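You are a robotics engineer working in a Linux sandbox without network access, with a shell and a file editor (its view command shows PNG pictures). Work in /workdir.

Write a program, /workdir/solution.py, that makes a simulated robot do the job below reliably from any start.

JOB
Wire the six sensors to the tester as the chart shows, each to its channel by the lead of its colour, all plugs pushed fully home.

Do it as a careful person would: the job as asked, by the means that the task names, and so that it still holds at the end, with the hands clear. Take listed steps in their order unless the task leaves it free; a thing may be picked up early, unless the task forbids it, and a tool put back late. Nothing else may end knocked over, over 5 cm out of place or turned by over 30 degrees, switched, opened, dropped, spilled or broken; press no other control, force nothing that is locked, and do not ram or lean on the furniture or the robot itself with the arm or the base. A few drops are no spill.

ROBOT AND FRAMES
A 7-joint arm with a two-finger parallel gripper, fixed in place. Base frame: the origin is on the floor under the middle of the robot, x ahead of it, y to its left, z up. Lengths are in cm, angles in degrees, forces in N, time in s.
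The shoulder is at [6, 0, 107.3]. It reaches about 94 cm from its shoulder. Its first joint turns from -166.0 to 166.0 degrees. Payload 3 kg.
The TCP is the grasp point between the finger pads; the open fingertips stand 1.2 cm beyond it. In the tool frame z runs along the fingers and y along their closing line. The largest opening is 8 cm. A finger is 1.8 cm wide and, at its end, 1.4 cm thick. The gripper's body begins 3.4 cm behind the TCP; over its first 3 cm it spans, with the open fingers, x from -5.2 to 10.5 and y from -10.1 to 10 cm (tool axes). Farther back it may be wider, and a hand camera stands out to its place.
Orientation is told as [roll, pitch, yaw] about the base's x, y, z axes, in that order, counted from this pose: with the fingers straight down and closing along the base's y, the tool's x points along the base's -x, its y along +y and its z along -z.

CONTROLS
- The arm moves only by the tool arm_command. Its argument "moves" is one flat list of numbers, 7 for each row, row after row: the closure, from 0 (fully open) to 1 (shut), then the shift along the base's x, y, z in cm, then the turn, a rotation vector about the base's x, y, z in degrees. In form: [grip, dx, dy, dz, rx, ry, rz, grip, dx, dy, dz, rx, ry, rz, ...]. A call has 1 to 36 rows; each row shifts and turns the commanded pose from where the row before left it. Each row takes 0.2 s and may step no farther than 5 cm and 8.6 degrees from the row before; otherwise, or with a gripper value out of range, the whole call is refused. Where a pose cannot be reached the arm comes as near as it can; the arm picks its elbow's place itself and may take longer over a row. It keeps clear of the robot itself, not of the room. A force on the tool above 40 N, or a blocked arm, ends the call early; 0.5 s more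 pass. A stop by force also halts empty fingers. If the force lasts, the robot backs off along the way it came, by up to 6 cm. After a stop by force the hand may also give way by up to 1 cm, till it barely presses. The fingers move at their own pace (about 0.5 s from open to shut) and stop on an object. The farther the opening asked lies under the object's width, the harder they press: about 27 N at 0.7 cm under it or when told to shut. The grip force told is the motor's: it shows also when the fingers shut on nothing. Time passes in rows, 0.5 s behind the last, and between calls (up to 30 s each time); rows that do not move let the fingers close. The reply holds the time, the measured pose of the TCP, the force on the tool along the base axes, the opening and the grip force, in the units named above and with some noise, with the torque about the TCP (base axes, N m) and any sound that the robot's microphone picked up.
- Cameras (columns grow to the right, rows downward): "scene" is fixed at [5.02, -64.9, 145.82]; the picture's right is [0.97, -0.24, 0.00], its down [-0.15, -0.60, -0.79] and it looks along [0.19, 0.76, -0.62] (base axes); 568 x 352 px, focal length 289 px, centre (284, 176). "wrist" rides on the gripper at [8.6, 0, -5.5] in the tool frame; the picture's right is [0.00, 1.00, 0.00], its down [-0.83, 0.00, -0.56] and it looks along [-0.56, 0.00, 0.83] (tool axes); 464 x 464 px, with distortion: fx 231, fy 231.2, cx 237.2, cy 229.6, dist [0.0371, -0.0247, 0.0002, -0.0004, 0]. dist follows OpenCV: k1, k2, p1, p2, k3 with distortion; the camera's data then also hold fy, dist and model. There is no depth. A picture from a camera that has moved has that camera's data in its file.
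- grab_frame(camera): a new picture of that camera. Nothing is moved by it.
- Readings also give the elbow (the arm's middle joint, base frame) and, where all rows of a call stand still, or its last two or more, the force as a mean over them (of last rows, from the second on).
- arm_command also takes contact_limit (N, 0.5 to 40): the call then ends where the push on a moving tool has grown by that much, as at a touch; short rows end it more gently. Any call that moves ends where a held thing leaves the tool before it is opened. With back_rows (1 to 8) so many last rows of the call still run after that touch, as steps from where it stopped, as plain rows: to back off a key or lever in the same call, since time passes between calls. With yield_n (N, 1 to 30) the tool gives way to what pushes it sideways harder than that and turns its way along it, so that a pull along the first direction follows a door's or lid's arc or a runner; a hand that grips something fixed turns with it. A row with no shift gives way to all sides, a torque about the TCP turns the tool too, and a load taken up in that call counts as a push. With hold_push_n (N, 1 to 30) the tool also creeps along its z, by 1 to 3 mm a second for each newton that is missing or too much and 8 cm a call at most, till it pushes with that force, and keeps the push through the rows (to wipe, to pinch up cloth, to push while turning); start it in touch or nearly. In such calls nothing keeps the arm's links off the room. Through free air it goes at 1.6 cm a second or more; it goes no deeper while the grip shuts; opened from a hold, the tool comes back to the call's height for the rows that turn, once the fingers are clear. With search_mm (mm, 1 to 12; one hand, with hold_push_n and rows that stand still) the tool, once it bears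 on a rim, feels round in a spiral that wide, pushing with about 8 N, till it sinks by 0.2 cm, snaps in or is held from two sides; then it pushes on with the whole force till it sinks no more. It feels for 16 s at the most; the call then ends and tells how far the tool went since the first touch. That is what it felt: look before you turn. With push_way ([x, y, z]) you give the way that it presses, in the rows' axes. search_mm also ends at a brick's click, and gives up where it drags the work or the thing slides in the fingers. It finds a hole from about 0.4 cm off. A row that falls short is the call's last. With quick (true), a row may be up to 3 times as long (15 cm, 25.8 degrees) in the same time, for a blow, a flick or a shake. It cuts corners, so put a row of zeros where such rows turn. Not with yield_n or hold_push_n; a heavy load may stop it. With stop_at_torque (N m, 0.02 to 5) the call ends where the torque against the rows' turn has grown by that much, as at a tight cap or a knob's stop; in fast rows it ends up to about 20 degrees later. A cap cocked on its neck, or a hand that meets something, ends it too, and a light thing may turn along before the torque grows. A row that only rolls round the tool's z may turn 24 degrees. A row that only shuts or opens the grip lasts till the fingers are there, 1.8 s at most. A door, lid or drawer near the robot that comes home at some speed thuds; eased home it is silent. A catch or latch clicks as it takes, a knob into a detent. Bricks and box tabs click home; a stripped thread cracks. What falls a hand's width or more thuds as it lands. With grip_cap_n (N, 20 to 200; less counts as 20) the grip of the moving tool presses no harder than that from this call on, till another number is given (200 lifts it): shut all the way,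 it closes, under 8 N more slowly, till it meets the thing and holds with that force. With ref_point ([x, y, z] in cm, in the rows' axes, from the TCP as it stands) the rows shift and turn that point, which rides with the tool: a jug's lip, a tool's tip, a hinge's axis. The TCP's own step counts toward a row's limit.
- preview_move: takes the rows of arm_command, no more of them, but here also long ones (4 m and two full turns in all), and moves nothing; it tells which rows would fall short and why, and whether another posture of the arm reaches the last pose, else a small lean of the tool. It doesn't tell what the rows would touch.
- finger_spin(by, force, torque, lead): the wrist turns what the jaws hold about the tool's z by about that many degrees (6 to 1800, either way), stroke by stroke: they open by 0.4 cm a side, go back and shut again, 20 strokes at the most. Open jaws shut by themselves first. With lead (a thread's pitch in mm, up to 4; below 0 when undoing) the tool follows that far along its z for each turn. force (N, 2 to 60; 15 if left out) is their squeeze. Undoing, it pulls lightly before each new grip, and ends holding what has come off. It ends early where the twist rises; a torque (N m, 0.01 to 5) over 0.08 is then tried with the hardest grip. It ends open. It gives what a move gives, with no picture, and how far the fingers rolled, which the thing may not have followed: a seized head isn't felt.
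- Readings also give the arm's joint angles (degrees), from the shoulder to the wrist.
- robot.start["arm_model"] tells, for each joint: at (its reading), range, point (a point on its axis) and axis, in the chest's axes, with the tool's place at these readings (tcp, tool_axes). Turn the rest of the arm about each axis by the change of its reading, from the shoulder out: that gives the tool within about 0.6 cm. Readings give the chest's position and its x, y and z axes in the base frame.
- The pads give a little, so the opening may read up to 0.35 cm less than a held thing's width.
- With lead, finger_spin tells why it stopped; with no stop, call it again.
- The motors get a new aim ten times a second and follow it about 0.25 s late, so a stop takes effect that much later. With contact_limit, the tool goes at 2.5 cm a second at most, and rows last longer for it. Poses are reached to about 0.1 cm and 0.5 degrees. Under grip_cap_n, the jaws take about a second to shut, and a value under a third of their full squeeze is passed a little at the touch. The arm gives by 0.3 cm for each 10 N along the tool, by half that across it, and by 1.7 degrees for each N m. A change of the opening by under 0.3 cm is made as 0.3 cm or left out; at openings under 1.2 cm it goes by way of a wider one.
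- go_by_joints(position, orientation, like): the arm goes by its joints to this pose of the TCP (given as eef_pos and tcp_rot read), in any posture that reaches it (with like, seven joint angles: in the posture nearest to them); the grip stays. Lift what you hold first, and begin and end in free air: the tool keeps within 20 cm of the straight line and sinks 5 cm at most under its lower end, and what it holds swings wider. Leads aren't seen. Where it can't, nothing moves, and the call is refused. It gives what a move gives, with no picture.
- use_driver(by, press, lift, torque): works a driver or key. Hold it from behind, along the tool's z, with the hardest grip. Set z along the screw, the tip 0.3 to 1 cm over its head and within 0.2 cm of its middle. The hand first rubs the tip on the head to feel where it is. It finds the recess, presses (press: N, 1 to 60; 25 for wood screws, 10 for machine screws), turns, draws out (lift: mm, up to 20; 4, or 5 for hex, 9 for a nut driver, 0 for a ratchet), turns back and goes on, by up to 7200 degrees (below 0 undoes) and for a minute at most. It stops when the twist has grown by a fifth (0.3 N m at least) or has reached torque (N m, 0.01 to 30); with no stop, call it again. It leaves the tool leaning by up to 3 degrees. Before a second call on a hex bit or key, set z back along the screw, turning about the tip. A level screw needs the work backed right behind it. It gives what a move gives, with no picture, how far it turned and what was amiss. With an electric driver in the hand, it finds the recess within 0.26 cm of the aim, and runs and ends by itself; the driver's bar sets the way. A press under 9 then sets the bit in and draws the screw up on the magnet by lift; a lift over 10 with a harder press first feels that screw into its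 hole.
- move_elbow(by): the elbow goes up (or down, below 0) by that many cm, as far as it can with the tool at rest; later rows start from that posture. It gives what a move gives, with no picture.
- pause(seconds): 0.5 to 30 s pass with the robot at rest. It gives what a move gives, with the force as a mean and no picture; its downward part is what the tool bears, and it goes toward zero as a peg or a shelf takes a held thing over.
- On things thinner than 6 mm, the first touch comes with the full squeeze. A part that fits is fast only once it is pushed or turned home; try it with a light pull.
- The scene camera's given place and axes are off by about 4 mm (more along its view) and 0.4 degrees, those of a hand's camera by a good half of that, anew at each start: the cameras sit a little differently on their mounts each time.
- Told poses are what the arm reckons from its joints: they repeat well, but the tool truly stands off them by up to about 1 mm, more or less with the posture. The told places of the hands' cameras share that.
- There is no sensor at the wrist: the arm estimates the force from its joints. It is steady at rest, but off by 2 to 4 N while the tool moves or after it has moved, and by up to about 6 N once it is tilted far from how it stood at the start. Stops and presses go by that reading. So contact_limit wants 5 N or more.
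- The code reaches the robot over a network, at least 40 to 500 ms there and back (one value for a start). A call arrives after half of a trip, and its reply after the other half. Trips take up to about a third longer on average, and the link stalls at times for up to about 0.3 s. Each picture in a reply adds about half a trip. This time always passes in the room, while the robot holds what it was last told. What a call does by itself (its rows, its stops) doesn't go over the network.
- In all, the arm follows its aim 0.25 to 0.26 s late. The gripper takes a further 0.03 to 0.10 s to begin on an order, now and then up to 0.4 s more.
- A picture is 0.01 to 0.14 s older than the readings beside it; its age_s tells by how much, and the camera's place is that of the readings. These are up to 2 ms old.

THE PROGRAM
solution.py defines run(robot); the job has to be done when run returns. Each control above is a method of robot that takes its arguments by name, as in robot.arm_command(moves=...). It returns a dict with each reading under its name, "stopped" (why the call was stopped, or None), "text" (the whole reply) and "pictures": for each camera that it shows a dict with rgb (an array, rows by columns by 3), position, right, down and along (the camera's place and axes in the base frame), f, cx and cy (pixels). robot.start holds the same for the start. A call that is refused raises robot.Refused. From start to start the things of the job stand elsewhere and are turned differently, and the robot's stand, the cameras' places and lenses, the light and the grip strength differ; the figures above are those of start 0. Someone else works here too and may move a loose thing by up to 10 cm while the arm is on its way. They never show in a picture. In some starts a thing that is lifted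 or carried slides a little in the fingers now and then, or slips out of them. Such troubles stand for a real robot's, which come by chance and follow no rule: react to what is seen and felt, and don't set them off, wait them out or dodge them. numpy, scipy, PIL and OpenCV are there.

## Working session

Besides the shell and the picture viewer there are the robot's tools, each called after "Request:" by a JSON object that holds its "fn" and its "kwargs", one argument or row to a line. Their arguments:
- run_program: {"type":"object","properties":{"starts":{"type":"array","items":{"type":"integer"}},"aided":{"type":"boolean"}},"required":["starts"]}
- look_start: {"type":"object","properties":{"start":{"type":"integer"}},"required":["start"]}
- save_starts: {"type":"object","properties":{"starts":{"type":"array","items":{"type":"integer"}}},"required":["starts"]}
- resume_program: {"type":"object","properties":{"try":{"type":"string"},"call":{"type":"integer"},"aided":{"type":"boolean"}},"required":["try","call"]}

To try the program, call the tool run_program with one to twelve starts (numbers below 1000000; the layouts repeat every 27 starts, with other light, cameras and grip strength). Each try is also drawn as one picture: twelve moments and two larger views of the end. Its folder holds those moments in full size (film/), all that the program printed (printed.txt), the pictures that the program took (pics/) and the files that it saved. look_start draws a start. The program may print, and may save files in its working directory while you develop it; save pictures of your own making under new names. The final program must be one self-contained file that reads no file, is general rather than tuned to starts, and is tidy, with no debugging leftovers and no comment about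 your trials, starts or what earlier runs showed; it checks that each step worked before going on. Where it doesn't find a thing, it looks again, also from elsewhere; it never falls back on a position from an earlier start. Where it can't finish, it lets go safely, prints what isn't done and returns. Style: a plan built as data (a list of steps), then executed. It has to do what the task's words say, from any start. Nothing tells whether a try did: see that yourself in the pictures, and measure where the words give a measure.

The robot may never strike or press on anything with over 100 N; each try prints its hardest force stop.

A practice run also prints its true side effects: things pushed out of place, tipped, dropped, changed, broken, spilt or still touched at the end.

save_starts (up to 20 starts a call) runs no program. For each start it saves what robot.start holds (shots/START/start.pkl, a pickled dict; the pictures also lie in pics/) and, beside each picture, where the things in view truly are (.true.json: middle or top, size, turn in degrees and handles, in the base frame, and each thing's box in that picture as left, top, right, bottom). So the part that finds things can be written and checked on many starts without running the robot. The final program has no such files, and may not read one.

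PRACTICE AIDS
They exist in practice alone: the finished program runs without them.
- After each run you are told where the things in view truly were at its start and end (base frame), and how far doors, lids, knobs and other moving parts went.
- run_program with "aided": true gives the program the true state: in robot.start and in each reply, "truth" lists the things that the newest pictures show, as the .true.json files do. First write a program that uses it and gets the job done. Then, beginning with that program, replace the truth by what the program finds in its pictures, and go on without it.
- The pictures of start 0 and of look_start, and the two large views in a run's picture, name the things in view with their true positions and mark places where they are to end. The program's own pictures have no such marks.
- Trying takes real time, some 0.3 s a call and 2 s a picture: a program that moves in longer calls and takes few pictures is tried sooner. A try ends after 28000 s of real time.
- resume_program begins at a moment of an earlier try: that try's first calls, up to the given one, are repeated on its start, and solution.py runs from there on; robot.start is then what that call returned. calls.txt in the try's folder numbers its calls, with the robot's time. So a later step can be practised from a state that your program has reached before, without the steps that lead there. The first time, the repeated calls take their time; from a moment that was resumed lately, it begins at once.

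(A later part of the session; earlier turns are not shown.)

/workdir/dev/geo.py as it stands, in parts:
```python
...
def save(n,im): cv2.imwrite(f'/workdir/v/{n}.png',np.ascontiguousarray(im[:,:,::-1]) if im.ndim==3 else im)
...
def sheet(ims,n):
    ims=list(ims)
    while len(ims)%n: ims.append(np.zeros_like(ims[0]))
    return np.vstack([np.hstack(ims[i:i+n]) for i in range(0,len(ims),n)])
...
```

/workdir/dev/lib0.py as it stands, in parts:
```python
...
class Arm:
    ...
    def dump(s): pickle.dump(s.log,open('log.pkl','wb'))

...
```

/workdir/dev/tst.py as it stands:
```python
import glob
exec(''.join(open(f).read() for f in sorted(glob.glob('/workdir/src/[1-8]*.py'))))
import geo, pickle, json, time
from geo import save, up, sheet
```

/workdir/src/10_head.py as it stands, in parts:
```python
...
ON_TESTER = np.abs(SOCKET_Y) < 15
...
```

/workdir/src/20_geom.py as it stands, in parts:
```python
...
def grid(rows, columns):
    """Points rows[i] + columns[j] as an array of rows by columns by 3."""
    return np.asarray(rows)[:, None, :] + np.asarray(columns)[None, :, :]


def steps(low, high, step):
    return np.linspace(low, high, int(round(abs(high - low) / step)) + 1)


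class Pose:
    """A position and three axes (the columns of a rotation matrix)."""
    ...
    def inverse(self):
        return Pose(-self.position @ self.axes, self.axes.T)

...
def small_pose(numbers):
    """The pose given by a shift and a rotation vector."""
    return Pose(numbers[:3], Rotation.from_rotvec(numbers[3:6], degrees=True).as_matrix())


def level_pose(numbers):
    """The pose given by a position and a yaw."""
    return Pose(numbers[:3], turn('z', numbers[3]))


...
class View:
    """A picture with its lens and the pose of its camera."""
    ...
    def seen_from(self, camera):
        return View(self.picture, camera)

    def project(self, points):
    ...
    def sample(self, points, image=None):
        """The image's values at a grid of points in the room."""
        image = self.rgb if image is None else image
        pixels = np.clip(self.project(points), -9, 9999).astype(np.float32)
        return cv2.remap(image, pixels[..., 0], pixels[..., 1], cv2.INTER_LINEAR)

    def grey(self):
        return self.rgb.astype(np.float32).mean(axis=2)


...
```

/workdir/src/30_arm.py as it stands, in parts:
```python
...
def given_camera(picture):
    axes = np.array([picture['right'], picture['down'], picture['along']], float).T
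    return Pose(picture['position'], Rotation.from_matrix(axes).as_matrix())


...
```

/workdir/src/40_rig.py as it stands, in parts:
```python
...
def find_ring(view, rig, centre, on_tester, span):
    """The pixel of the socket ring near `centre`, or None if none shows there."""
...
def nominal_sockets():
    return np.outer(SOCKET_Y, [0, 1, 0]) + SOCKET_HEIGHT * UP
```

Request:
{"fn": "run_program", "kwargs": {
  "starts": [0,1,3,6,9,10,13,16,20,22,24,26],
  "aided": true
}}

```text
start 0: the program ran to its end; ended at 34 s after 26 calls; force stops 0; side effects: none; picture: runs/007_start0/film.png
truly, at the start (base frame, cm): yellow lead middle [58.3, 37.2, 74.3]; yellow plug middle [70.1, 39.4, 74.7], turned -89.0 degrees; yellow plug middle [70.2, 32.4, 74.7], turned -89.0 degrees; blue lead middle [58.9, 52.8, 74.3]; blue plug middle [68.6, 60.7, 74.7], turned -67.0 degrees; blue plug middle [71.3, 54.2, 74.7], turned -67.0 degrees; red lead middle [52.3, 20.0, 74.3]; red plug middle [64.5, 17.1, 74.7], turned -119.0 degrees; red plug middle [61.0, 11.0, 74.7], turned -119.0 degrees; purple lead middle [50.4, 31.1, 74.3]; purple plug middle [62.9, 32.0, 74.7], turned -102.0 degrees; purple plug middle [61.4, 25.1, 74.7], turned -102.0 degrees; white lead middle [58.1, -20.4, 74.3]; white plug middle [67.4, -12.1, 74.7], turned -65.0 degrees; white plug middle [70.4, -18.4, 74.7], turned -64.0 degrees; orange lead middle [43.0, 5.0, 74.2]
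truly, at the end (base frame, cm): yellow lead middle [58.3, 37.2, 74.3]; yellow plug middle [70.1, 39.4, 74.7], turned -89.0 degrees; yellow plug middle [70.2, 32.4, 74.7], turned -89.0 degrees; blue lead middle [58.9, 52.8, 74.3]; blue plug middle [71.3, 54.2, 74.7], turned -67.0 degrees; red lead middle [52.3, 20.0, 74.3]; red plug middle [64.5, 17.1, 74.7], turned -119.0 degrees; red plug middle [61.0, 11.0, 74.7], turned -119.0 degrees; purple lead middle [50.4, 31.1, 74.3]; purple plug middle [62.9, 32.0, 74.7], turned -102.0 degrees; purple plug middle [61.4, 25.1, 74.7], turned -102.0 degrees; white lead middle [58.1, -20.4, 74.3]; white plug middle [67.4, -12.1, 74.7], turned -65.0 degrees; white plug middle [70.4, -18.4, 74.7], turned -64.0 degrees; orange lead middle [43.0, 5.0, 74.2]; orange plug middle [53.7, 11.3, 74.7], turned -76.0 degrees

start 1: the program ran to its end; ended at 39 s after 26 calls; force stops 0; side effects: none; picture: runs/007_start1/film.png
truly, at the start (base frame, cm): yellow lead middle [57.4, 40.5, 74.4]; yellow plug middle [69.8, 40.2, 74.7], turned -107.0 degrees; yellow plug middle [67.8, 33.6, 74.7], turned -108.0 degrees; blue lead middle [60.0, 47.1, 74.4]; blue plug middle [68.3, 56.2, 74.7], turned -60.0 degrees; blue plug middle [72.2, 50.4, 74.7], turned -60.0 degrees; red lead middle [55.8, 10.5, 74.5]; red plug middle [68.2, 9.1, 74.7], turned -117.0 degrees; red plug middle [65.0, 2.9, 74.7], turned -117.0 degrees; purple lead middle [50.1, 21.5, 74.3]; purple plug middle [62.3, 18.9, 74.7], turned -119.0 degrees; purple plug middle [58.9, 12.7, 74.7], turned -119.0 degrees; white lead middle [57.8, -26.1, 74.3]; white plug middle [69.2, -21.0, 74.7], turned -82.0 degrees; white plug middle [70.1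, -28.0, 74.7], turned -82.0 degrees; orange lead middle [45.8, 6.9, 74.3]
truly, at the end (base frame, cm): yellow lead middle [57.4, 40.5, 74.4]; yellow plug middle [69.8, 40.2, 74.7], turned -107.0 degrees; yellow plug middle [67.8, 33.6, 74.7], turned -108.0 degrees; blue lead middle [60.0, 47.1, 74.4]; blue plug middle [68.3, 56.2, 74.7], turned -60.0 degrees; blue plug middle [72.2, 50.4, 74.7], turned -60.0 degrees; red lead middle [55.8, 10.5, 74.5]; red plug middle [68.2, 9.1, 74.7], turned -117.0 degrees; red plug middle [65.0, 2.9, 74.7], turned -117.0 degrees; purple lead middle [50.1, 21.5, 74.3]; purple plug middle [62.3, 18.9, 74.7], turned -119.0 degrees; purple plug middle [58.9, 12.7, 74.7], turned -119.0 degrees; white lead middle [57.8, -26.1, 74.3]; white plug middle [69.2, -21.0, 74.7], turned -82.0 degrees; white plug middle [70.1, -28.0, 74.7], turned -82.0 degrees; orange lead middle [45.8, 6.9, 74.3]

start 3: the program ran to its end; ended at 29 s after 26 calls; force stops 0; side effects: none; picture: runs/007_start3/film.png
truly, at the start (base frame, cm): yellow lead middle [18.1, 52.3, 74.3]; blue lead middle [13.3, 65.5, 74.3]; red lead middle [46.8, 37.6, 74.3]; red plug middle [57.4, 44.1, 74.7], turned -42.0 degrees; purple lead middle [35.2, 49.4, 74.3]; white lead middle [59.4, 11.6, 74.3]; white plug middle [65.3, 22.6, 74.7], turned -45.0 degrees; white plug middle [70.3, 17.7, 74.7], turned -45.0 degrees; orange lead middle [53.6, 20.6, 74.3]; orange plug middle [58.9, 31.9, 74.7], turned -41.0 degrees; orange plug middle [64.1, 27.3, 74.7], turned -41.0 degrees
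truly, at the end (base frame, cm): yellow lead middle [18.1, 52.3, 74.3]; yellow plug middle [25.1, 62.5, 74.7], turned -51.0 degrees; yellow plug middle [29.6, 57.1, 74.7], turned -51.0 degrees; blue lead middle [13.3, 65.5, 74.3]; blue plug middle [21.1, 75.2, 74.7], turned -22.0 degrees; red lead middle [46.8, 37.6, 74.3]; red plug middle [52.2, 48.8, 74.7], turned -42.0 degrees; red plug middle [57.4, 44.1, 74.7], turned -42.0 degrees; purple lead middle [35.2, 49.4, 74.3]; purple plug middle [39.8, 61.0, 74.7], turned -38.0 degrees; purple plug middle [45.2, 56.6, 74.7], turned -38.0 degrees; white lead middle [59.4, 11.6, 74.3]; white plug middle [65.3, 22.6, 74.7], turned -45.0 degrees; white plug middle [70.3, 17.7, 74.7], turned -45.0 degrees; orange lead middle [53.6, 20.6, 74.3]; orange plug middle [58.9, 31.9, 74.7], turned -41.0 degrees

start 6: the program ran to its end; ended at 36 s after 26 calls; force stops 0; side effects: none; picture: runs/007_start6/film.png
truly, at the start (base frame, cm): yellow lead middle [14.0, 37.3, 74.3]; yellow plug middle [17.1, 49.3, 74.7], turned -31.0 degrees; yellow plug middle [23.1, 45.8, 74.7], turned -31.0 degrees; blue lead middle [1.5, 54.3, 74.3]; blue plug middle [4.7, 66.3, 74.7], turned -31.0 degrees; blue plug middle [10.7, 62.7, 74.7], turned -31.0 degrees; red lead middle [32.7, 37.3, 74.3]; red plug middle [42.9, 44.6, 74.7], turned -71.0 degrees; red plug middle [45.1, 38.0, 74.7], turned -72.0 degrees; purple lead middle [24.3, 29.8, 74.4]; purple plug middle [33.3, 38.5, 74.7], turned -58.0 degrees; purple plug middle [36.2, 32.6, 74.7], turned -62.0 degrees; white lead middle [42.6, 5.1, 74.2]; white plug middle [51.3, 14.0, 74.7], turned -61.0 degrees; white plug middle [54.7, 7.9, 74.7], turned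 -61.0 degrees; orange lead middle [48.1, 21.2, 74.3]
truly, at the end (base frame, cm): yellow lead middle [14.0, 37.3, 74.3]; yellow plug middle [17.1, 49.3, 74.7], turned -31.0 degrees; yellow plug middle [23.1, 45.8, 74.7], turned -31.0 degrees; blue lead middle [1.5, 54.3, 74.3]; blue plug middle [4.7, 66.3, 74.7], turned -31.0 degrees; blue plug middle [10.7, 62.7, 74.7], turned -31.0 degrees; red lead middle [32.7, 37.3, 74.3]; red plug middle [42.9, 44.6, 74.7], turned -71.0 degrees; red plug middle [45.1, 38.0, 74.7], turned -72.0 degrees; purple lead middle [24.3, 29.8, 74.4]; purple plug middle [33.3, 38.5, 74.7], turned -58.0 degrees; purple plug middle [36.2, 32.6, 74.7], turned -62.0 degrees; white lead middle [42.6, 5.1, 74.2]; white plug middle [51.3, 14.0, 74.7], turned -61.0 degrees; white plug middle [54.7, 7.9, 74.7], turned -61.0 degrees; orange lead middle [48.1, 21.2, 74.3]

start 9: the program ran to its end; ended at 39 s after 26 calls; force stops 0; side effects: none; picture: runs/007_start9/film.png
truly, at the start (base frame, cm): yellow lead middle [18.1, 51.0, 74.4]; yellow plug middle [20.6, 63.2, 74.7], turned -25.0 degrees; yellow plug middle [26.7, 60.0, 74.7], turned -33.0 degrees; blue lead middle [0.8, 63.2, 74.3]; blue plug middle [7.4, 73.7, 74.7], turned -48.0 degrees; blue plug middle [12.0, 68.5, 74.7], turned -48.0 degrees; red lead middle [33.6, 42.7, 74.3]; red plug middle [42.7, 51.3, 74.7], turned -63.0 degrees; red plug middle [45.9, 45.0, 74.7], turned -63.0 degrees; purple lead middle [20.6, 42.5, 74.5]; purple plug middle [29.7, 50.7, 74.7], turned -67.0 degrees; purple plug middle [33.1, 44.6, 74.7], turned -64.0 degrees; white lead middle [63.9, 15.8, 74.3]; white plug middle [65.0, 28.2, 74.7], turned -22.0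 degrees; white plug middle [71.5, 25.6, 74.7], turned -22.0 degrees; orange lead middle [46.6, 26.0, 74.3]
truly, at the end (base frame, cm): yellow lead middle [18.1, 51.0, 74.4]; yellow plug middle [20.6, 63.2, 74.7], turned -25.0 degrees; yellow plug middle [26.7, 60.0, 74.7], turned -33.0 degrees; blue lead middle [0.8, 63.2, 74.3]; blue plug middle [7.4, 73.7, 74.7], turned -48.0 degrees; blue plug middle [12.0, 68.5, 74.7], turned -48.0 degrees; red lead middle [33.6, 42.7, 74.3]; red plug middle [42.7, 51.3, 74.7], turned -63.0 degrees; red plug middle [45.9, 45.0, 74.7], turned -63.0 degrees; purple lead middle [20.6, 42.5, 74.5]; purple plug middle [29.7, 50.7, 74.7], turned -67.0 degrees; purple plug middle [33.1, 44.6, 74.7], turned -64.0 degrees; white lead middle [63.9, 15.8, 74.3]; white plug middle [65.0, 28.2, 74.7], turned -22.0 degrees; white plug middle [71.5, 25.6, 74.7], turned -22.0 degrees; orange lead middle [46.6, 26.0, 74.3]

start 10: the program ran to its end; ended at 30 s after 26 calls; force stops 0; side effects: none; picture: runs/007_start10/film.png
truly, at the start (base frame, cm): yellow lead middle [12.3, 59.7, 74.3]; yellow plug middle [19.4, 70.2, 74.7], turned -50.0 degrees; yellow plug middle [23.5, 64.5, 74.7], turned -53.0 degrees; blue lead middle [9.0, 69.8, 74.3]; blue plug middle [11.4, 81.8, 74.7], turned -27.0 degrees; blue plug middle [17.8, 78.9, 74.7], turned -31.0 degrees; red lead middle [41.7, 41.8, 74.3]; red plug middle [50.0, 51.1, 74.7], turned -58.0 degrees; red plug middle [53.7, 45.2, 74.7], turned -58.0 degrees; purple lead middle [29.9, 41.2, 74.3]; purple plug middle [33.1, 53.2, 74.7], turned -31.0 degrees; purple plug middle [39.1, 49.6, 74.7], turned -31.0 degrees; white lead middle [52.6, 22.6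, 74.3]; white plug middle [63.1, 29.2, 74.7], turned -75.0 degrees; white plug middle [65.0, 22.5, 74.7], turned -75.0 degrees; orange lead middle [35.0, 30.6, 74.3]
truly, at the end (base frame, cm): yellow lead middle [12.3, 59.7, 74.3]; yellow plug middle [19.4, 70.2, 74.7], turned -50.0 degrees; yellow plug middle [23.5, 64.5, 74.7], turned -53.0 degrees; blue lead middle [9.0, 69.8, 74.3]; blue plug middle [11.4, 81.8, 74.7], turned -27.0 degrees; blue plug middle [17.8, 78.9, 74.7], turned -31.0 degrees; red lead middle [41.7, 41.8, 74.3]; red plug middle [50.0, 51.1, 74.7], turned -58.0 degrees; red plug middle [53.7, 45.2, 74.7], turned -58.0 degrees; purple lead middle [29.9, 41.2, 74.3]; purple plug middle [33.1, 53.2, 74.7], turned -31.0 degrees; purple plug middle [39.1, 49.6, 74.7], turned -31.0 degrees; white lead middle [52.6, 22.6, 74.3]; white plug middle [63.1, 29.2, 74.7], turned -75.0 degrees; white plug middle [65.0, 22.5, 74.7], turned -75.0 degrees; orange lead middle [35.0, 30.6, 74.3]

start 13: the program ran to its end; ended at 29 s after 26 calls; force stops 0; side effects: none; picture: runs/007_start13/film.png
truly, at the start (base frame, cm): yellow lead middle [25.2, 60.1, 74.3]; yellow plug middle [33.9, 68.9, 74.7], turned -61.0 degrees; yellow plug middle [37.3, 62.8, 74.7], turned -61.0 degrees; blue lead middle [18.3, 57.6, 74.4]; blue plug middle [24.8, 68.4, 74.7], turned -46.0 degrees; blue plug middle [29.3, 63.1, 74.7], turned -49.0 degrees; red lead middle [45.4, 42.9, 74.3]; red plug middle [54.3, 51.7, 74.7], turned -62.0 degrees; red plug middle [57.6, 45.5, 74.7], turned -62.0 degrees; purple lead middle [34.4, 46.2, 74.3]; purple plug middle [41.0, 56.8, 74.7], turned -48.0 degrees; purple plug middle [45.6, 51.5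, 74.7], turned -48.0 degrees; white lead middle [61.7, 26.0, 74.3]; white plug middle [72.6, 31.8, 74.7], turned -77.0 degrees; white plug middle [74.1, 24.9, 74.7], turned -77.0 degrees; orange lead middle [52.0, 25.1, 74.4]
truly, at the end (base frame, cm): yellow lead middle [25.2, 60.1, 74.3]; yellow plug middle [33.9, 68.9, 74.7], turned -61.0 degrees; yellow plug middle [37.3, 62.8, 74.7], turned -61.0 degrees; blue lead middle [18.3, 57.6, 74.4]; blue plug middle [24.8, 68.4, 74.7], turned -46.0 degrees; blue plug middle [29.3, 63.1, 74.7], turned -49.0 degrees; red lead middle [45.4, 42.9, 74.3]; red plug middle [54.3, 51.7, 74.7], turned -62.0 degrees; red plug middle [57.6, 45.5, 74.7], turned -62.0 degrees; purple lead middle [34.4, 46.2, 74.3]; purple plug middle [41.0, 56.8, 74.7], turned -48.0 degrees; purple plug middle [45.6, 51.5, 74.7], turned -48.0 degrees; white lead middle [61.7, 26.0, 74.3]; white plug middle [72.6, 31.8, 74.7], turned -77.0 degrees; white plug middle [74.1, 24.9, 74.7], turned -77.0 degrees; orange lead middle [52.0, 25.1, 74.4]

start 16: the program ran to its end; ended at 34 s after 26 calls; force stops 0; side effects: none; picture: runs/007_start16/film.png
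truly, at the start (base frame, cm): yellow lead middle [9.9, 49.0, 74.3]; yellow plug middle [12.0, 61.3, 74.7], turned -26.0 degrees; yellow plug middle [18.3, 58.2, 74.7], turned -26.0 degrees; blue lead middle [5.6, 65.7, 74.3]; blue plug middle [8.8, 77.7, 74.7], turned -31.0 degrees; blue plug middle [14.8, 74.1, 74.7], turned -31.0 degrees; red lead middle [34.1, 38.9, 74.3]; red plug middle [38.2, 50.7, 74.7], turned -35.0 degrees; red plug middle [43.9, 46.7, 74.7], turned -35.0 degrees; purple lead middle [20.6, 57.9, 74.3]; purple plug middle [22.2, 70.9, 74.7], turned -48.0 degrees; purple plug middle [26.9, 65.7, 74.7], turned -48.0 degrees; white lead middle [48.8, 23.3, 74.3]; white plug middle [57.2, 32.5, 74.7], turned -59.0 degrees; white plug middle [60.8, 26.6, 74.7], turned -59.0 degrees; orange lead middle [37.8, 26.5, 74.3]
truly, at the end (base frame, cm): yellow lead middle [9.9, 49.0, 74.3]; yellow plug middle [12.0, 61.3, 74.7], turned -26.0 degrees; yellow plug middle [18.3, 58.2, 74.7], turned -26.0 degrees; blue lead middle [5.6, 65.7, 74.3]; blue plug middle [8.8, 77.7, 74.7], turned -31.0 degrees; blue plug middle [14.8, 74.1, 74.7], turned -31.0 degrees; red lead middle [34.1, 38.9, 74.3]; red plug middle [38.2, 50.7, 74.7], turned -35.0 degrees; red plug middle [43.9, 46.7, 74.7], turned -35.0 degrees; purple lead middle [20.6, 57.9, 74.3]; purple plug middle [22.2, 70.9, 74.7], turned -48.0 degrees; purple plug middle [26.9, 65.7, 74.7], turned -48.0 degrees; white lead middle [48.8, 23.3, 74.3]; white plug middle [57.2, 32.5, 74.7], turned -59.0 degrees; white plug middle [60.8, 26.6, 74.7], turned -59.0 degrees; orange lead middle [37.8, 26.5, 74.3]

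start 20: the program ran to its end; ended at 42 s after 28 calls; force stops 0; side effects: none; picture: runs/007_start20/film.png
truly, at the start (base frame, cm): yellow lead middle [53.1, 24.7, 74.3]; yellow plug middle [64.9, 28.5, 74.7], turned -88.0 degrees; yellow plug middle [65.1, 21.5, 74.7], turned -88.0 degrees; blue lead middle [52.4, 34.6, 74.3]; blue plug middle [63.2, 40.9, 74.7], turned -76.0 degrees; blue plug middle [64.9, 34.1, 74.7], turned -76.0 degrees; red lead middle [64.9, -3.4, 74.3]; red plug middle [76.9, -0.1, 74.7], turned -91.0 degrees; red plug middle [76.8, -7.1, 74.7], turned -91.0 degrees; purple lead middle [62.2, 15.2, 74.3]; purple plug middle [71.9, 23.7, 74.7], turned -76.0 degrees; purple plug middle [73.6, 16.9, 74.7], turned -76.0 degrees; white lead middle [51.6, -38.1, 74.3]; white plug middle [60.4, -29.2, 74.7], turned -61.0 degrees; white plug middle [63.8, -35.3, 74.7], turned -61.0 degrees; orange lead middle [64.1, -22.2, 74.3]
truly, at the end (base frame, cm): yellow lead middle [53.1, 24.7, 74.3]; yellow plug middle [64.9, 28.5, 74.7], turned -88.0 degrees; yellow plug middle [65.1, 21.5, 74.7], turned -88.0 degrees; blue lead middle [52.4, 34.6, 74.3]; blue plug middle [63.2, 40.9, 74.7], turned -76.0 degrees; blue plug middle [64.9, 34.1, 74.7], turned -76.0 degrees; red lead middle [64.9, -3.4, 74.3]; red plug middle [76.9, -0.1, 74.7], turned -91.0 degrees; red plug middle [76.8, -7.1, 74.7], turned -91.0 degrees; purple lead middle [62.2, 15.2, 74.3]; purple plug middle [71.9, 23.7, 74.7], turned -76.0 degrees; purple plug middle [73.6, 16.9, 74.7], turned -76.0 degrees; white lead middle [51.6, -38.1, 74.3]; white plug middle [60.4, -29.2, 74.7], turned -61.0 degrees; white plug middle [63.8, -35.3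, 74.7], turned -61.0 degrees; orange lead middle [64.1, -22.2, 74.3]

start 22: the program ran to its end; ended at 30 s after 26 calls; force stops 0; side effects: none; picture: runs/007_start22/film.png
truly, at the start (base frame, cm): yellow lead middle [11.7, 45.5, 74.3]; yellow plug middle [12.0, 58.0, 74.7], turned -18.0 degrees; yellow plug middle [18.7, 55.8, 74.7], turned -18.0 degrees; blue lead middle [3.9, 63.9, 74.3]; blue plug middle [7.8, 75.7, 74.7], turned -34.0 degrees; blue plug middle [13.5, 71.7, 74.7], turned -34.0 degrees; red lead middle [30.5, 33.4, 74.4]; red plug middle [32.3, 45.6, 74.7], turned -25.0 degrees; red plug middle [38.7, 42.9, 74.7], turned -27.0 degrees; purple lead middle [18.1, 60.8, 74.6]; purple plug middle [26.9, 68.0, 74.7], turned -69.0 degrees; purple plug middle [29.4, 61.4, 74.7], turned -69.0 degrees; white lead middle [47.5, 16.2, 74.3]; white plug middle [53.3, 27.2, 74.7], turned -44.0 degrees; white plug middle [58.3, 22.3, 74.7], turned -44.0 degrees; orange lead middle [36.0, 33.8, 74.3]
truly, at the end (base frame, cm): yellow lead middle [11.7, 45.5, 74.3]; yellow plug middle [12.0, 58.0, 74.7], turned -18.0 degrees; yellow plug middle [18.7, 55.8, 74.7], turned -18.0 degrees; blue lead middle [3.9, 63.9, 74.3]; blue plug middle [7.8, 75.7, 74.7], turned -34.0 degrees; blue plug middle [13.5, 71.7, 74.7], turned -34.0 degrees; red lead middle [30.5, 33.4, 74.4]; red plug middle [32.3, 45.6, 74.7], turned -25.0 degrees; red plug middle [38.7, 42.9, 74.7], turned -27.0 degrees; purple lead middle [18.1, 60.8, 74.6]; purple plug middle [26.9, 68.0, 74.7], turned -69.0 degrees; purple plug middle [29.4, 61.4, 74.7], turned -69.0 degrees; white lead middle [47.5, 16.2, 74.3]; white plug middle [53.3, 27.2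, 74.7], turned -44.0 degrees; white plug middle [58.3, 22.3, 74.7], turned -44.0 degrees; orange lead middle [36.0, 33.8, 74.3]

start 24: the program ran to its end; ended at 38 s after 26 calls; force stops 0; side effects: none; picture: runs/007_start24/film.png
truly, at the start (base frame, cm): yellow lead middle [14.1, 54.7, 74.5]; yellow plug middle [21.2, 64.4, 74.7], turned -56.0 degrees; yellow plug middle [26.7, 58.5, 74.7], turned -60.0 degrees; blue lead middle [9.9, 61.9, 74.4]; blue plug middle [13.6, 74.2, 74.7], turned -30.0 degrees; blue plug middle [18.3, 70.3, 74.7], turned -29.0 degrees; red lead middle [30.1, 40.7, 74.3]; red plug middle [37.0, 51.1, 74.7], turned -50.0 degrees; red plug middle [41.5, 45.8, 74.7], turned -50.0 degrees; purple lead middle [25.5, 54.5, 74.3]; purple plug middle [31.9, 65.3, 74.7], turned -50.0 degrees; purple plug middle [36.5, 60.0, 74.7], turned -49.0 degrees; white lead middle [62.9, 6.6, 74.3]; white plug middle [62.7, 19.0, 74.7], turned -16.0 degrees; white plug middle [69.4, 17.1, 74.7], turned -16.0 degrees; orange lead middle [54.2, 23.8, 74.3]
truly, at the end (base frame, cm): yellow lead middle [14.1, 54.7, 74.5]; yellow plug middle [21.2, 64.4, 74.7], turned -56.0 degrees; yellow plug middle [26.7, 58.5, 74.7], turned -60.0 degrees; blue lead middle [9.9, 61.9, 74.4]; blue plug middle [18.3, 70.3, 74.7], turned -29.0 degrees; red lead middle [30.1, 40.7, 74.3]; red plug middle [37.0, 51.1, 74.7], turned -50.0 degrees; red plug middle [41.5, 45.8, 74.7], turned -50.0 degrees; purple lead middle [25.5, 54.5, 74.3]; purple plug middle [31.9, 65.3, 74.7], turned -50.0 degrees; purple plug middle [36.5, 60.0, 74.7], turned -49.0 degrees; white lead middle [62.9, 6.6, 74.3]; white plug middle [62.7, 19.0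, 74.7], turned -16.0 degrees; white plug middle [69.4, 17.1, 74.7], turned -16.0 degrees; orange lead middle [54.2, 23.8, 74.3]; orange plug middle [60.1, 34.8, 74.7], turned -44.0 degrees

start 26: the program ran to its end; ended at 35 s after 26 calls; force stops 0; side effects: none; picture: runs/007_start26/film.png
truly, at the start (base frame, cm): yellow lead middle [22.6, 66.7, 74.3]; yellow plug middle [32.6, 74.1, 74.7], turned -70.0 degrees; yellow plug middle [35.0, 67.5, 74.7], turned -70.0 degrees; blue lead middle [16.5, 54.9, 74.3]; blue plug middle [22.0, 66.1, 74.7], turned -43.0 degrees; blue plug middle [27.2, 61.3, 74.7], turned -42.0 degrees; red lead middle [49.7, 39.6, 74.3]; red plug middle [56.3, 50.2, 74.7], turned -48.0 degrees; red plug middle [61.0, 45.0, 74.7], turned -48.0 degrees; purple lead middle [32.5, 46.7, 74.3]; purple plug middle [41.7, 55.1, 74.7], turned -64.0 degrees; purple plug middle [44.8, 48.8, 74.7], turned -64.0 degrees; white lead middle [52.2, 16.9, 74.2]; white plug middle [61.8, 24.7, 74.7], turned -67.0 degrees; white plug middle [64.5, 18.3, 74.7], turned -67.0 degrees; orange lead middle [61.2, 28.1, 74.3]
truly, at the end (base frame, cm): yellow lead middle [22.6, 66.7, 74.3]; yellow plug middle [32.6, 74.1, 74.7], turned -70.0 degrees; yellow plug middle [35.0, 67.5, 74.7], turned -70.0 degrees; blue lead middle [16.5, 54.9, 74.3]; blue plug middle [22.0, 66.1, 74.7], turned -43.0 degrees; blue plug middle [27.2, 61.3, 74.7], turned -42.0 degrees; red lead middle [49.7, 39.6, 74.3]; red plug middle [56.3, 50.2, 74.7], turned -48.0 degrees; red plug middle [61.0, 45.0, 74.7], turned -48.0 degrees; purple lead middle [32.5, 46.7, 74.3]; purple plug middle [41.7, 55.1, 74.7], turned -64.0 degrees; purple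 plug middle [44.8, 48.8, 74.7], turned -64.0 degrees; white lead middle [52.2, 16.9, 74.2]; white plug middle [61.8, 24.7, 74.7], turned -67.0 degrees; orange lead middle [61.2, 28.1, 74.3]; orange plug middle [68.0, 36.5, 74.7], turned -36.0 degrees
```

```bash
cd /workdir/runs; for d in $(ls -d * | tail -12); do echo $d; cat $d/o.txt; done
```

```text
007_start0
35 [74.2 17.5 74.7] -0.1 0.93
[74.  17.7 74.7] -0.0 0.91
007_start1
35 [74.6 13.4 74. ] -0.4 0.92
[74.6 13.4 74.2] -0.4 0.91
007_start10
35 [47.4 58.2 74.1] 44.9 0.92
[47.2 58.1 74.2] 44.8 0.9
007_start13
35 [54.1 58.4 73.6] 45.0 0.91
[54.2 58.3 73.7] 45.1 0.91
007_start16
35 [39.8 58.4 73.8] 44.9 0.91
[39.8 58.3 73.9] 45.0 0.89
007_start20
35 [79.2 11.6 74.4] -0.1 0.54
0 [79.   3.  74.3] 0.1 0.89
[78.9  3.1 74.4] 0.2 0.88
007_start22
35 [39.9 58.3 74.1] 44.6 0.92
[40.  58.3 74.1] 44.8 0.9
007_start24
35 [50.6 54.7 73.9] 44.8 0.93
[50.6 54.6 73.9] 44.8 0.91
007_start26
35 [53.9 58.2 73.2] 44.7 0.91
[54.  58.2 73.4] 45.0 0.88
007_start3
35 [50.6 54.7 73.7] 45.0 0.92
[50.6 54.6 73.9] 45.1 0.9
007_start6
35 [43.2 47.9 74. ] 45.0 0.92
[43.2 47.8 74. ] 44.9 0.91
007_start9
35 [43.3 54.8 73.7] 45.0 0.92
[43.3 54.7 73.9] 45.0 0.9
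```

```bash
cd /workdir/dev; cat >> tst.py <<'EOF'
def loadD(d):
    D=pickle.load(open(glob.glob(f'/workdir/runs/{d}/D.pkl')[0],'rb'))
    D['V']=[(t,View(p,given_camera(p))) for t,p,_,_ in D['views']]
    ms=[Pose(a,b).inverse()@given_camera(p) for t,p,a,b in D['views']]
    D['m0']=Pose(*D['mount'])
    D['m']=Pose(np.mean([m.position for m in ms],0),Rotation.from_matrix([m.axes for m in ms]).mean().as_matrix())
    D['rig0']=level_pose([*D['rig'][0],D['rig'][1]])
    return D
ST=[0,1,3,6,9,10,13,16,20,22,24,26]
EOF
cat > cal1.py <<'EOF'
from tst import *
ims=[];out={}
for s in ST:
    D=loadD(f'007_start{s}'); views=[v for t,v in D['V'] if t in('cal','lid')]
    x=np.r_[np.zeros(6),D['rig0'].position,D['rig0'].yaw]
    for span in (1.2,0.4):
        rig=level_pose(x[6:]); S=rig(nominal_sockets()); fix=small_pose(x)
        obs=[(v,i,find_ring(v.seen_from(v.camera@fix),rig,S[i],ON_TESTER[i],span)) for v in views for i in range(12)]
        obs=[o for o in obs if o[2] is not None]
        def f(x):
            S=level_pose(x[6:])(nominal_sockets()); fix=small_pose(x)
            return np.concatenate([v.seen_from(v.camera@fix).project(S[i])-uv for v,i,uv in obs]+[x[:6]*0.3])
        r=optimize.least_squares(f,x,loss='soft_l1',f_scale=0.3); x=r.x
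    m=D['m']@small_pose(x)
    print(s,len(obs),x.round(2),r.fun[:-6].std().round(2),m.position.round(2),(D['m'].position-D['m0'].position).round(2))
    out[s]=x
    M=np.max([v.grey() for t,v in D['V'] if t not in('g0','g3')],axis=0)
    v=View(D['V'][0][1].picture,m)
    im=v.sample(grid(np.outer(steps(-2,2,0.02),[0,0,1]),np.outer(steps(6,-6,0.02),[0,1,0]))+[0.9,0,0],M).astype(np.uint8)
    ims.append(im)
pickle.dump(out,open('ba1.pkl','wb'))
save('a',sheet(ims,3))
EOF
python3 cal1.py
```

```text
0 39 [ 1.300e-01 -6.000e-02  6.000e-01  2.000e-01  8.000e-02 -0.000e+00
  7.442e+01  1.789e+01  7.406e+01  1.000e-02] 0.14 [ 8.31 -0.04 -4.87] [0.03 0.01 0.01]
1 38 [-1.000e-02  4.000e-02 -1.200e-01  1.100e-01 -2.400e-01 -2.800e-01
  7.467e+01  1.319e+01  7.412e+01  7.000e-02] 0.14 [ 8.47  0.06 -5.5 ] [ 0.04 -0.01  0.04]
3 40 [-4.000e-02 -7.000e-02 -4.000e-02 -1.100e-01  8.000e-02  7.000e-02
  5.065e+01  5.471e+01  7.389e+01  4.500e+01] 0.22 [ 8.53 -0.09 -5.39] [ 0.05 -0.09  0.03]
6 40 [-3.300e-01  4.000e-02 -6.000e-02  9.000e-02 -2.000e-01  8.000e-02
  4.360e+01  4.754e+01  7.398e+01  4.495e+01] 0.17 [ 8.56 -0.45 -5.5 ] [ 0.09 -0.04  0.01]
9 39 [ 2.000e-02 -0.000e+00 -1.800e-01 -2.500e-01  2.300e-01 -2.000e-02
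  4.322e+01  5.482e+01  7.409e+01  4.508e+01] 0.13 [ 8.77  0.12 -5.57] [-0.05  0.11 -0.02]
10 38 [ 1.300e-01  1.700e-01 -8.000e-02  1.300e-01  3.000e-01 -7.000e-02
  4.717e+01  5.854e+01  7.415e+01  4.502e+01] 0.19 [ 8.34  0.14 -5.56] [-0.02 -0.09 -0.  ]
13 38 [ 1.400e-01 -5.000e-02 -3.700e-01 -2.200e-01 -8.000e-02  1.800e-01
  5.399e+01  5.825e+01  7.400e+01  4.494e+01] 0.1 [ 8.91  0.06 -5.7 ] [0.09 0.02 0.01]
16 40 [-1.700e-01  4.000e-02 -1.800e-01 -2.000e-01  1.700e-01 -4.000e-02
  3.983e+01  5.835e+01  7.410e+01  4.507e+01] 0.19 [ 8.8  -0.17 -5.6 ] [ 0.03  0.13 -0.03]
20 39 [-2.000e-02  1.000e-02  4.600e-01 -1.400e-01  2.200e-01  7.000e-02
  7.943e+01  3.220e+00  7.413e+01  5.000e-02] 0.1 [ 8.36  0.08 -5.05] [-0.03  0.   -0.02]
22 38 [ 1.100e-01 -1.600e-01  6.000e-02 -2.000e-01  2.000e-02 -1.600e-01
  3.998e+01  5.842e+01  7.403e+01  4.498e+01] 0.09 [ 8.57  0.15 -5.27] [-0.07 -0.07  0.  ]
24 39 [ 0.27  0.18 -0.13  0.09  0.19 -0.1  50.37 54.93 74.03 45.02] 0.12 [ 8.53  0.44 -5.61] [-0.11  0.06 -0.01]
26 40 [ 3.000e-02  5.000e-02 -3.400e-01 -3.900e-01 -8.000e-02 -8.000e-02
  5.407e+01  5.816e+01  7.392e+01  4.505e+01] 0.18 [ 8.73 -0.12 -5.73] [ 0.12 -0.05 -0.02]
```

View /workdir/v/a.png

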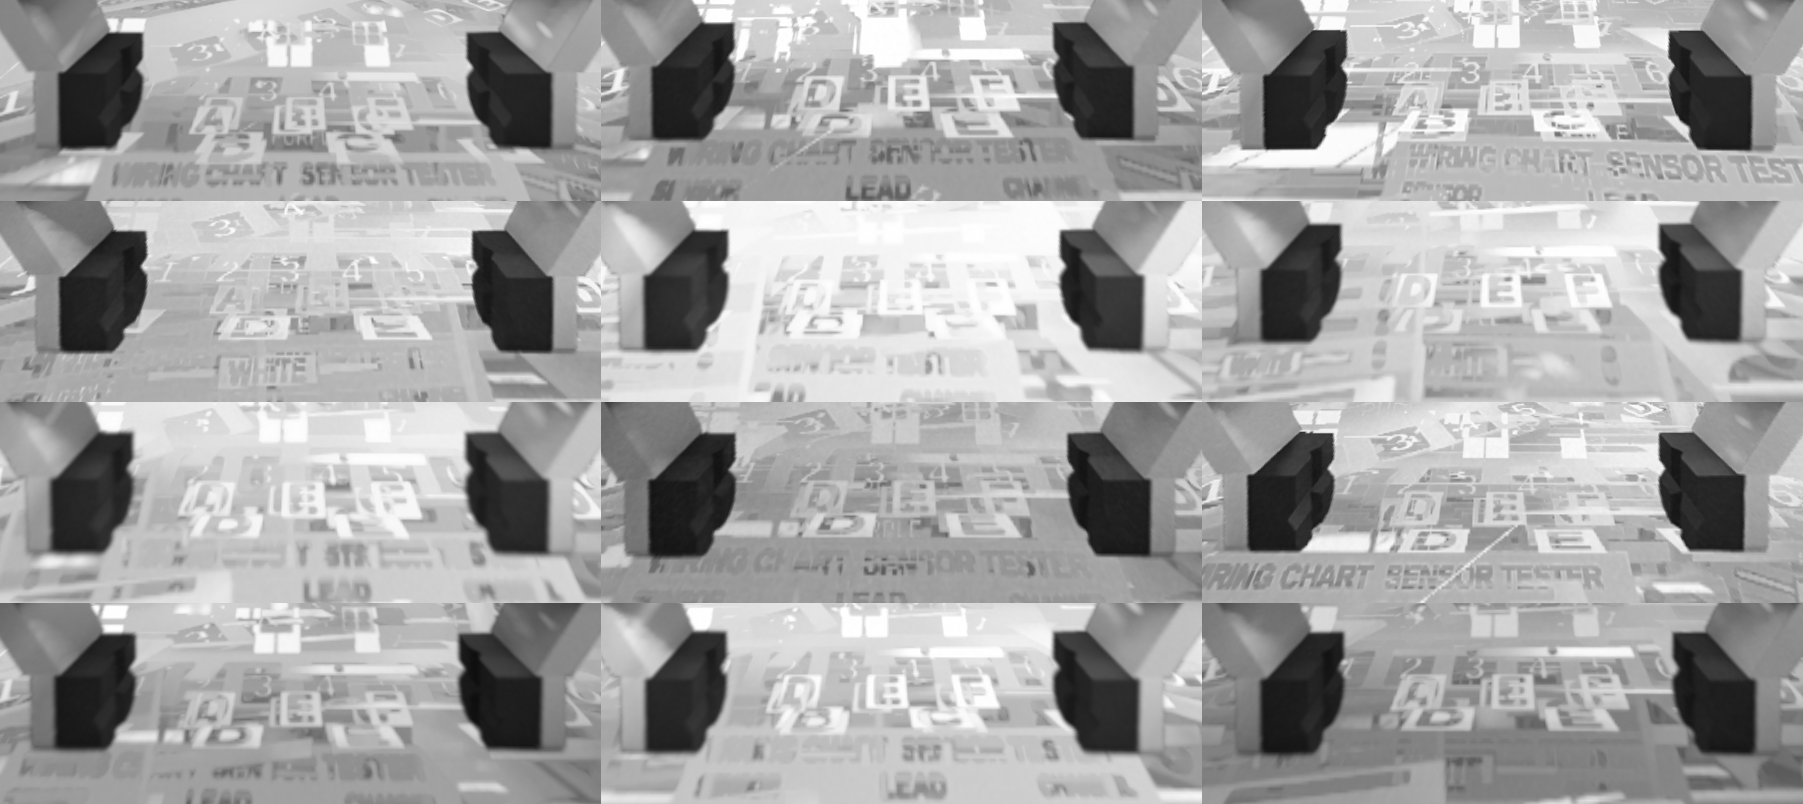

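```bash
cd /workdir/dev; cat > cal2.py <<'EOF'
from tst import *
np.set_printoptions(suppress=True,linewidth=200)
for s in (3,26):
    D=loadD(f'007_start{s}')
    print(D['m0'].position.round(2))
    for t,p,a,b in D['views']:
        m=Pose(a,b).inverse()@given_camera(p); print(t,(m.position-D['m0'].position).round(2),Rotation.from_matrix(m.axes@D['m0'].axes.T).as_rotvec(degrees=True).round(2),p['age_s'])
out=pickle.load(open('ba1.pkl','rb'))
def edge(prof,xs):
    g=np.abs(np.gradient(ndimage.gaussian_filter1d(prof,2))); i=g.argmax(); w=g[max(i-6,0):i+7]**2; return (xs[max(i-6,0):i+7]*w).sum()/w.sum()
R=[]
for s in ST:
    D=loadD(f'007_start{s}'); m=D['m']@small_pose(out[s]); row=[]
    M=np.max([v.grey() for t,v in D['V'] if t not in('g0','g3')],axis=0); v=View(D['V'][0][1].picture,m)
    def S(zs,ys,M): return v.sample(grid(np.outer(zs,[0,0,1]),np.outer(ys,[0,1,0]))+[0.9,0,0],M)
    for sg in (1,-1):
        ys=steps(4.5,5.25,0.01); row.append(edge(S(steps(-0.2,0.6,0.05),sg*ys,M).mean(0),ys))
    for sg in (1,-1):
        zs=steps(0.5,1.5,0.01); row.append(edge(S(zs,sg*steps(4.2,4.6,0.05),M).mean(1),zs))
    for sg in (1,-1):
        zs=steps(-1.9,-0.9,0.01); row.append(edge(S(zs,sg*steps(3.5,3.7,0.05),M).mean(1),zs))
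    for tag in ('g3','g0'):
      G=dict(D['V'])[tag].grey(); g=D['g3']/2 if tag=='g3' else 0
      for sg in (1,-1):
        ys=steps(0.55,1.2,0.01); row.append(edge(S(steps(-0.2,0.6,0.05),sg*(ys+g),G).mean(0),ys))
    R.append(row); print(s,np.round(row,2))
print(np.mean(R,0).round(3),np.std(R,0).round(3))
EOF
python3 cal2.py
```

```text
[ 8.41  0.03 -5.43]
search [ 0.04 -0.06  0.05] [-0.02 -0.05 -0.07] 0.024
lid [ 0.03 -0.1   0.06] [-0.01 -0.04 -0.05] 0.035
chart [ 0.06 -0.1   0.06] [-0.03 -0.01 -0.07] 0.041
cal [ 0.1  -0.13  0.01] [-0.01  0.01  0.01] 0.031
cal [ 0.05 -0.1   0.07] [ 0.01  0.02 -0.06] 0.038
cal [ 0.07 -0.1   0.04] [-0.02  0.04 -0.01] 0.029
cal [ 0.01 -0.01 -0.01] [-0.07 -0.05 -0.04] 0.051
cal [ 0.07 -0.13  0.06] [-0.02 -0.02  0.01] 0.041
over [ 0.07 -0.11  0.  ] [ 0.01  0.02 -0.02] 0.039
over [ 0.04 -0.12 -0.01] [-0.02  0.   -0.06] 0.031
over [ 0.03 -0.05  0.01] [ 0.04 -0.04  0.02] 0.022
g3 [-0.   -0.09  0.01] [0.01 0.03 0.01] 0.047
g0 [ 0.03 -0.09  0.03] [ 0.   -0.05  0.  ] 0.033
[ 8.47 -0.09 -5.4 ]
search [ 0.11 -0.04  0.  ] [-0.08  0.03  0.08] 0.045
lid [ 0.13 -0.09 -0.04] [-0.08 -0.04  0.01] 0.027
chart [ 0.16 -0.02 -0.01] [ 0.06 -0.08  0.1 ] 0.049
cal [ 0.18 -0.02 -0.01] [-0.08 -0.12  0.12] 0.043
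cal [ 0.12 -0.06 -0.02] [0.01 0.01 0.08] 0.048
cal [ 0.12 -0.07 -0.04] [-0.09  0.01  0.08] 0.042
cal [ 0.03 -0.05 -0.02] [0.03 0.04 0.08] 0.046
cal [ 0.14 -0.05 -0.01] [0.   0.02 0.15] 0.038
over [ 0.09 -0.09 -0.03] [-0.02 -0.04  0.02] 0.033
over [ 0.11 -0.05 -0.  ] [-0.02 -0.02 -0.02] 0.046
over [ 0.08 -0.03 -0.01] [-0.05 -0.   -0.01] 0.04
g3 [ 0.14 -0.06 -0.02] [-0.07  0.    0.07] 0.054
g0 [ 0.12 -0.07 -0.02] [-0.07  0.    0.07] 0.05
0 [ 4.84  5.03  0.97  0.95 -1.36 -1.36  0.83  1.02  0.72  0.92]
1 [ 4.99  4.64  0.79  0.78 -1.55 -1.56  1.05  0.7   0.98  0.62]
3 [ 4.78  4.99  0.98  0.99 -1.41 -1.4   0.81  1.01  0.71  0.92]
6 [ 4.82  5.05  1.03  1.02 -1.41 -1.41  0.82  1.04  0.71  0.93]
9 [ 5.15  4.84  0.99  0.99 -1.42 -1.44  1.12  0.81  0.98  0.68]
10 [ 4.83  4.78  0.82  0.81 -1.55 -1.56  0.9   0.84  0.82  0.77]
13 [ 4.99  4.97  1.02  1.03 -1.4  -1.4   0.97  0.94  0.83  0.81]
16 [ 5.06  4.98  1.09  1.07 -1.38 -1.39  1.01  0.94  0.86  0.8 ]
20 [ 5.1   4.84  0.98  0.97 -1.39 -1.4   1.08  0.82  0.96  0.7 ]
22 [ 4.91  4.82  0.93  0.93 -1.4  -1.41  0.95  0.85  0.84  0.75]
24 [ 5.12  4.75  0.99  0.99 -1.44 -1.45  1.1   0.73  0.99  0.63]
26 [ 4.84  5.06  1.03  1.01 -1.42 -1.42  0.83  1.06  0.7   0.94]
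[ 4.952  4.896  0.968  0.963 -1.427 -1.433  0.958  0.897  0.842  0.789] [0.127 0.13  0.082 0.082 0.058 0.06  0.112 0.117 0.11  0.113]
```

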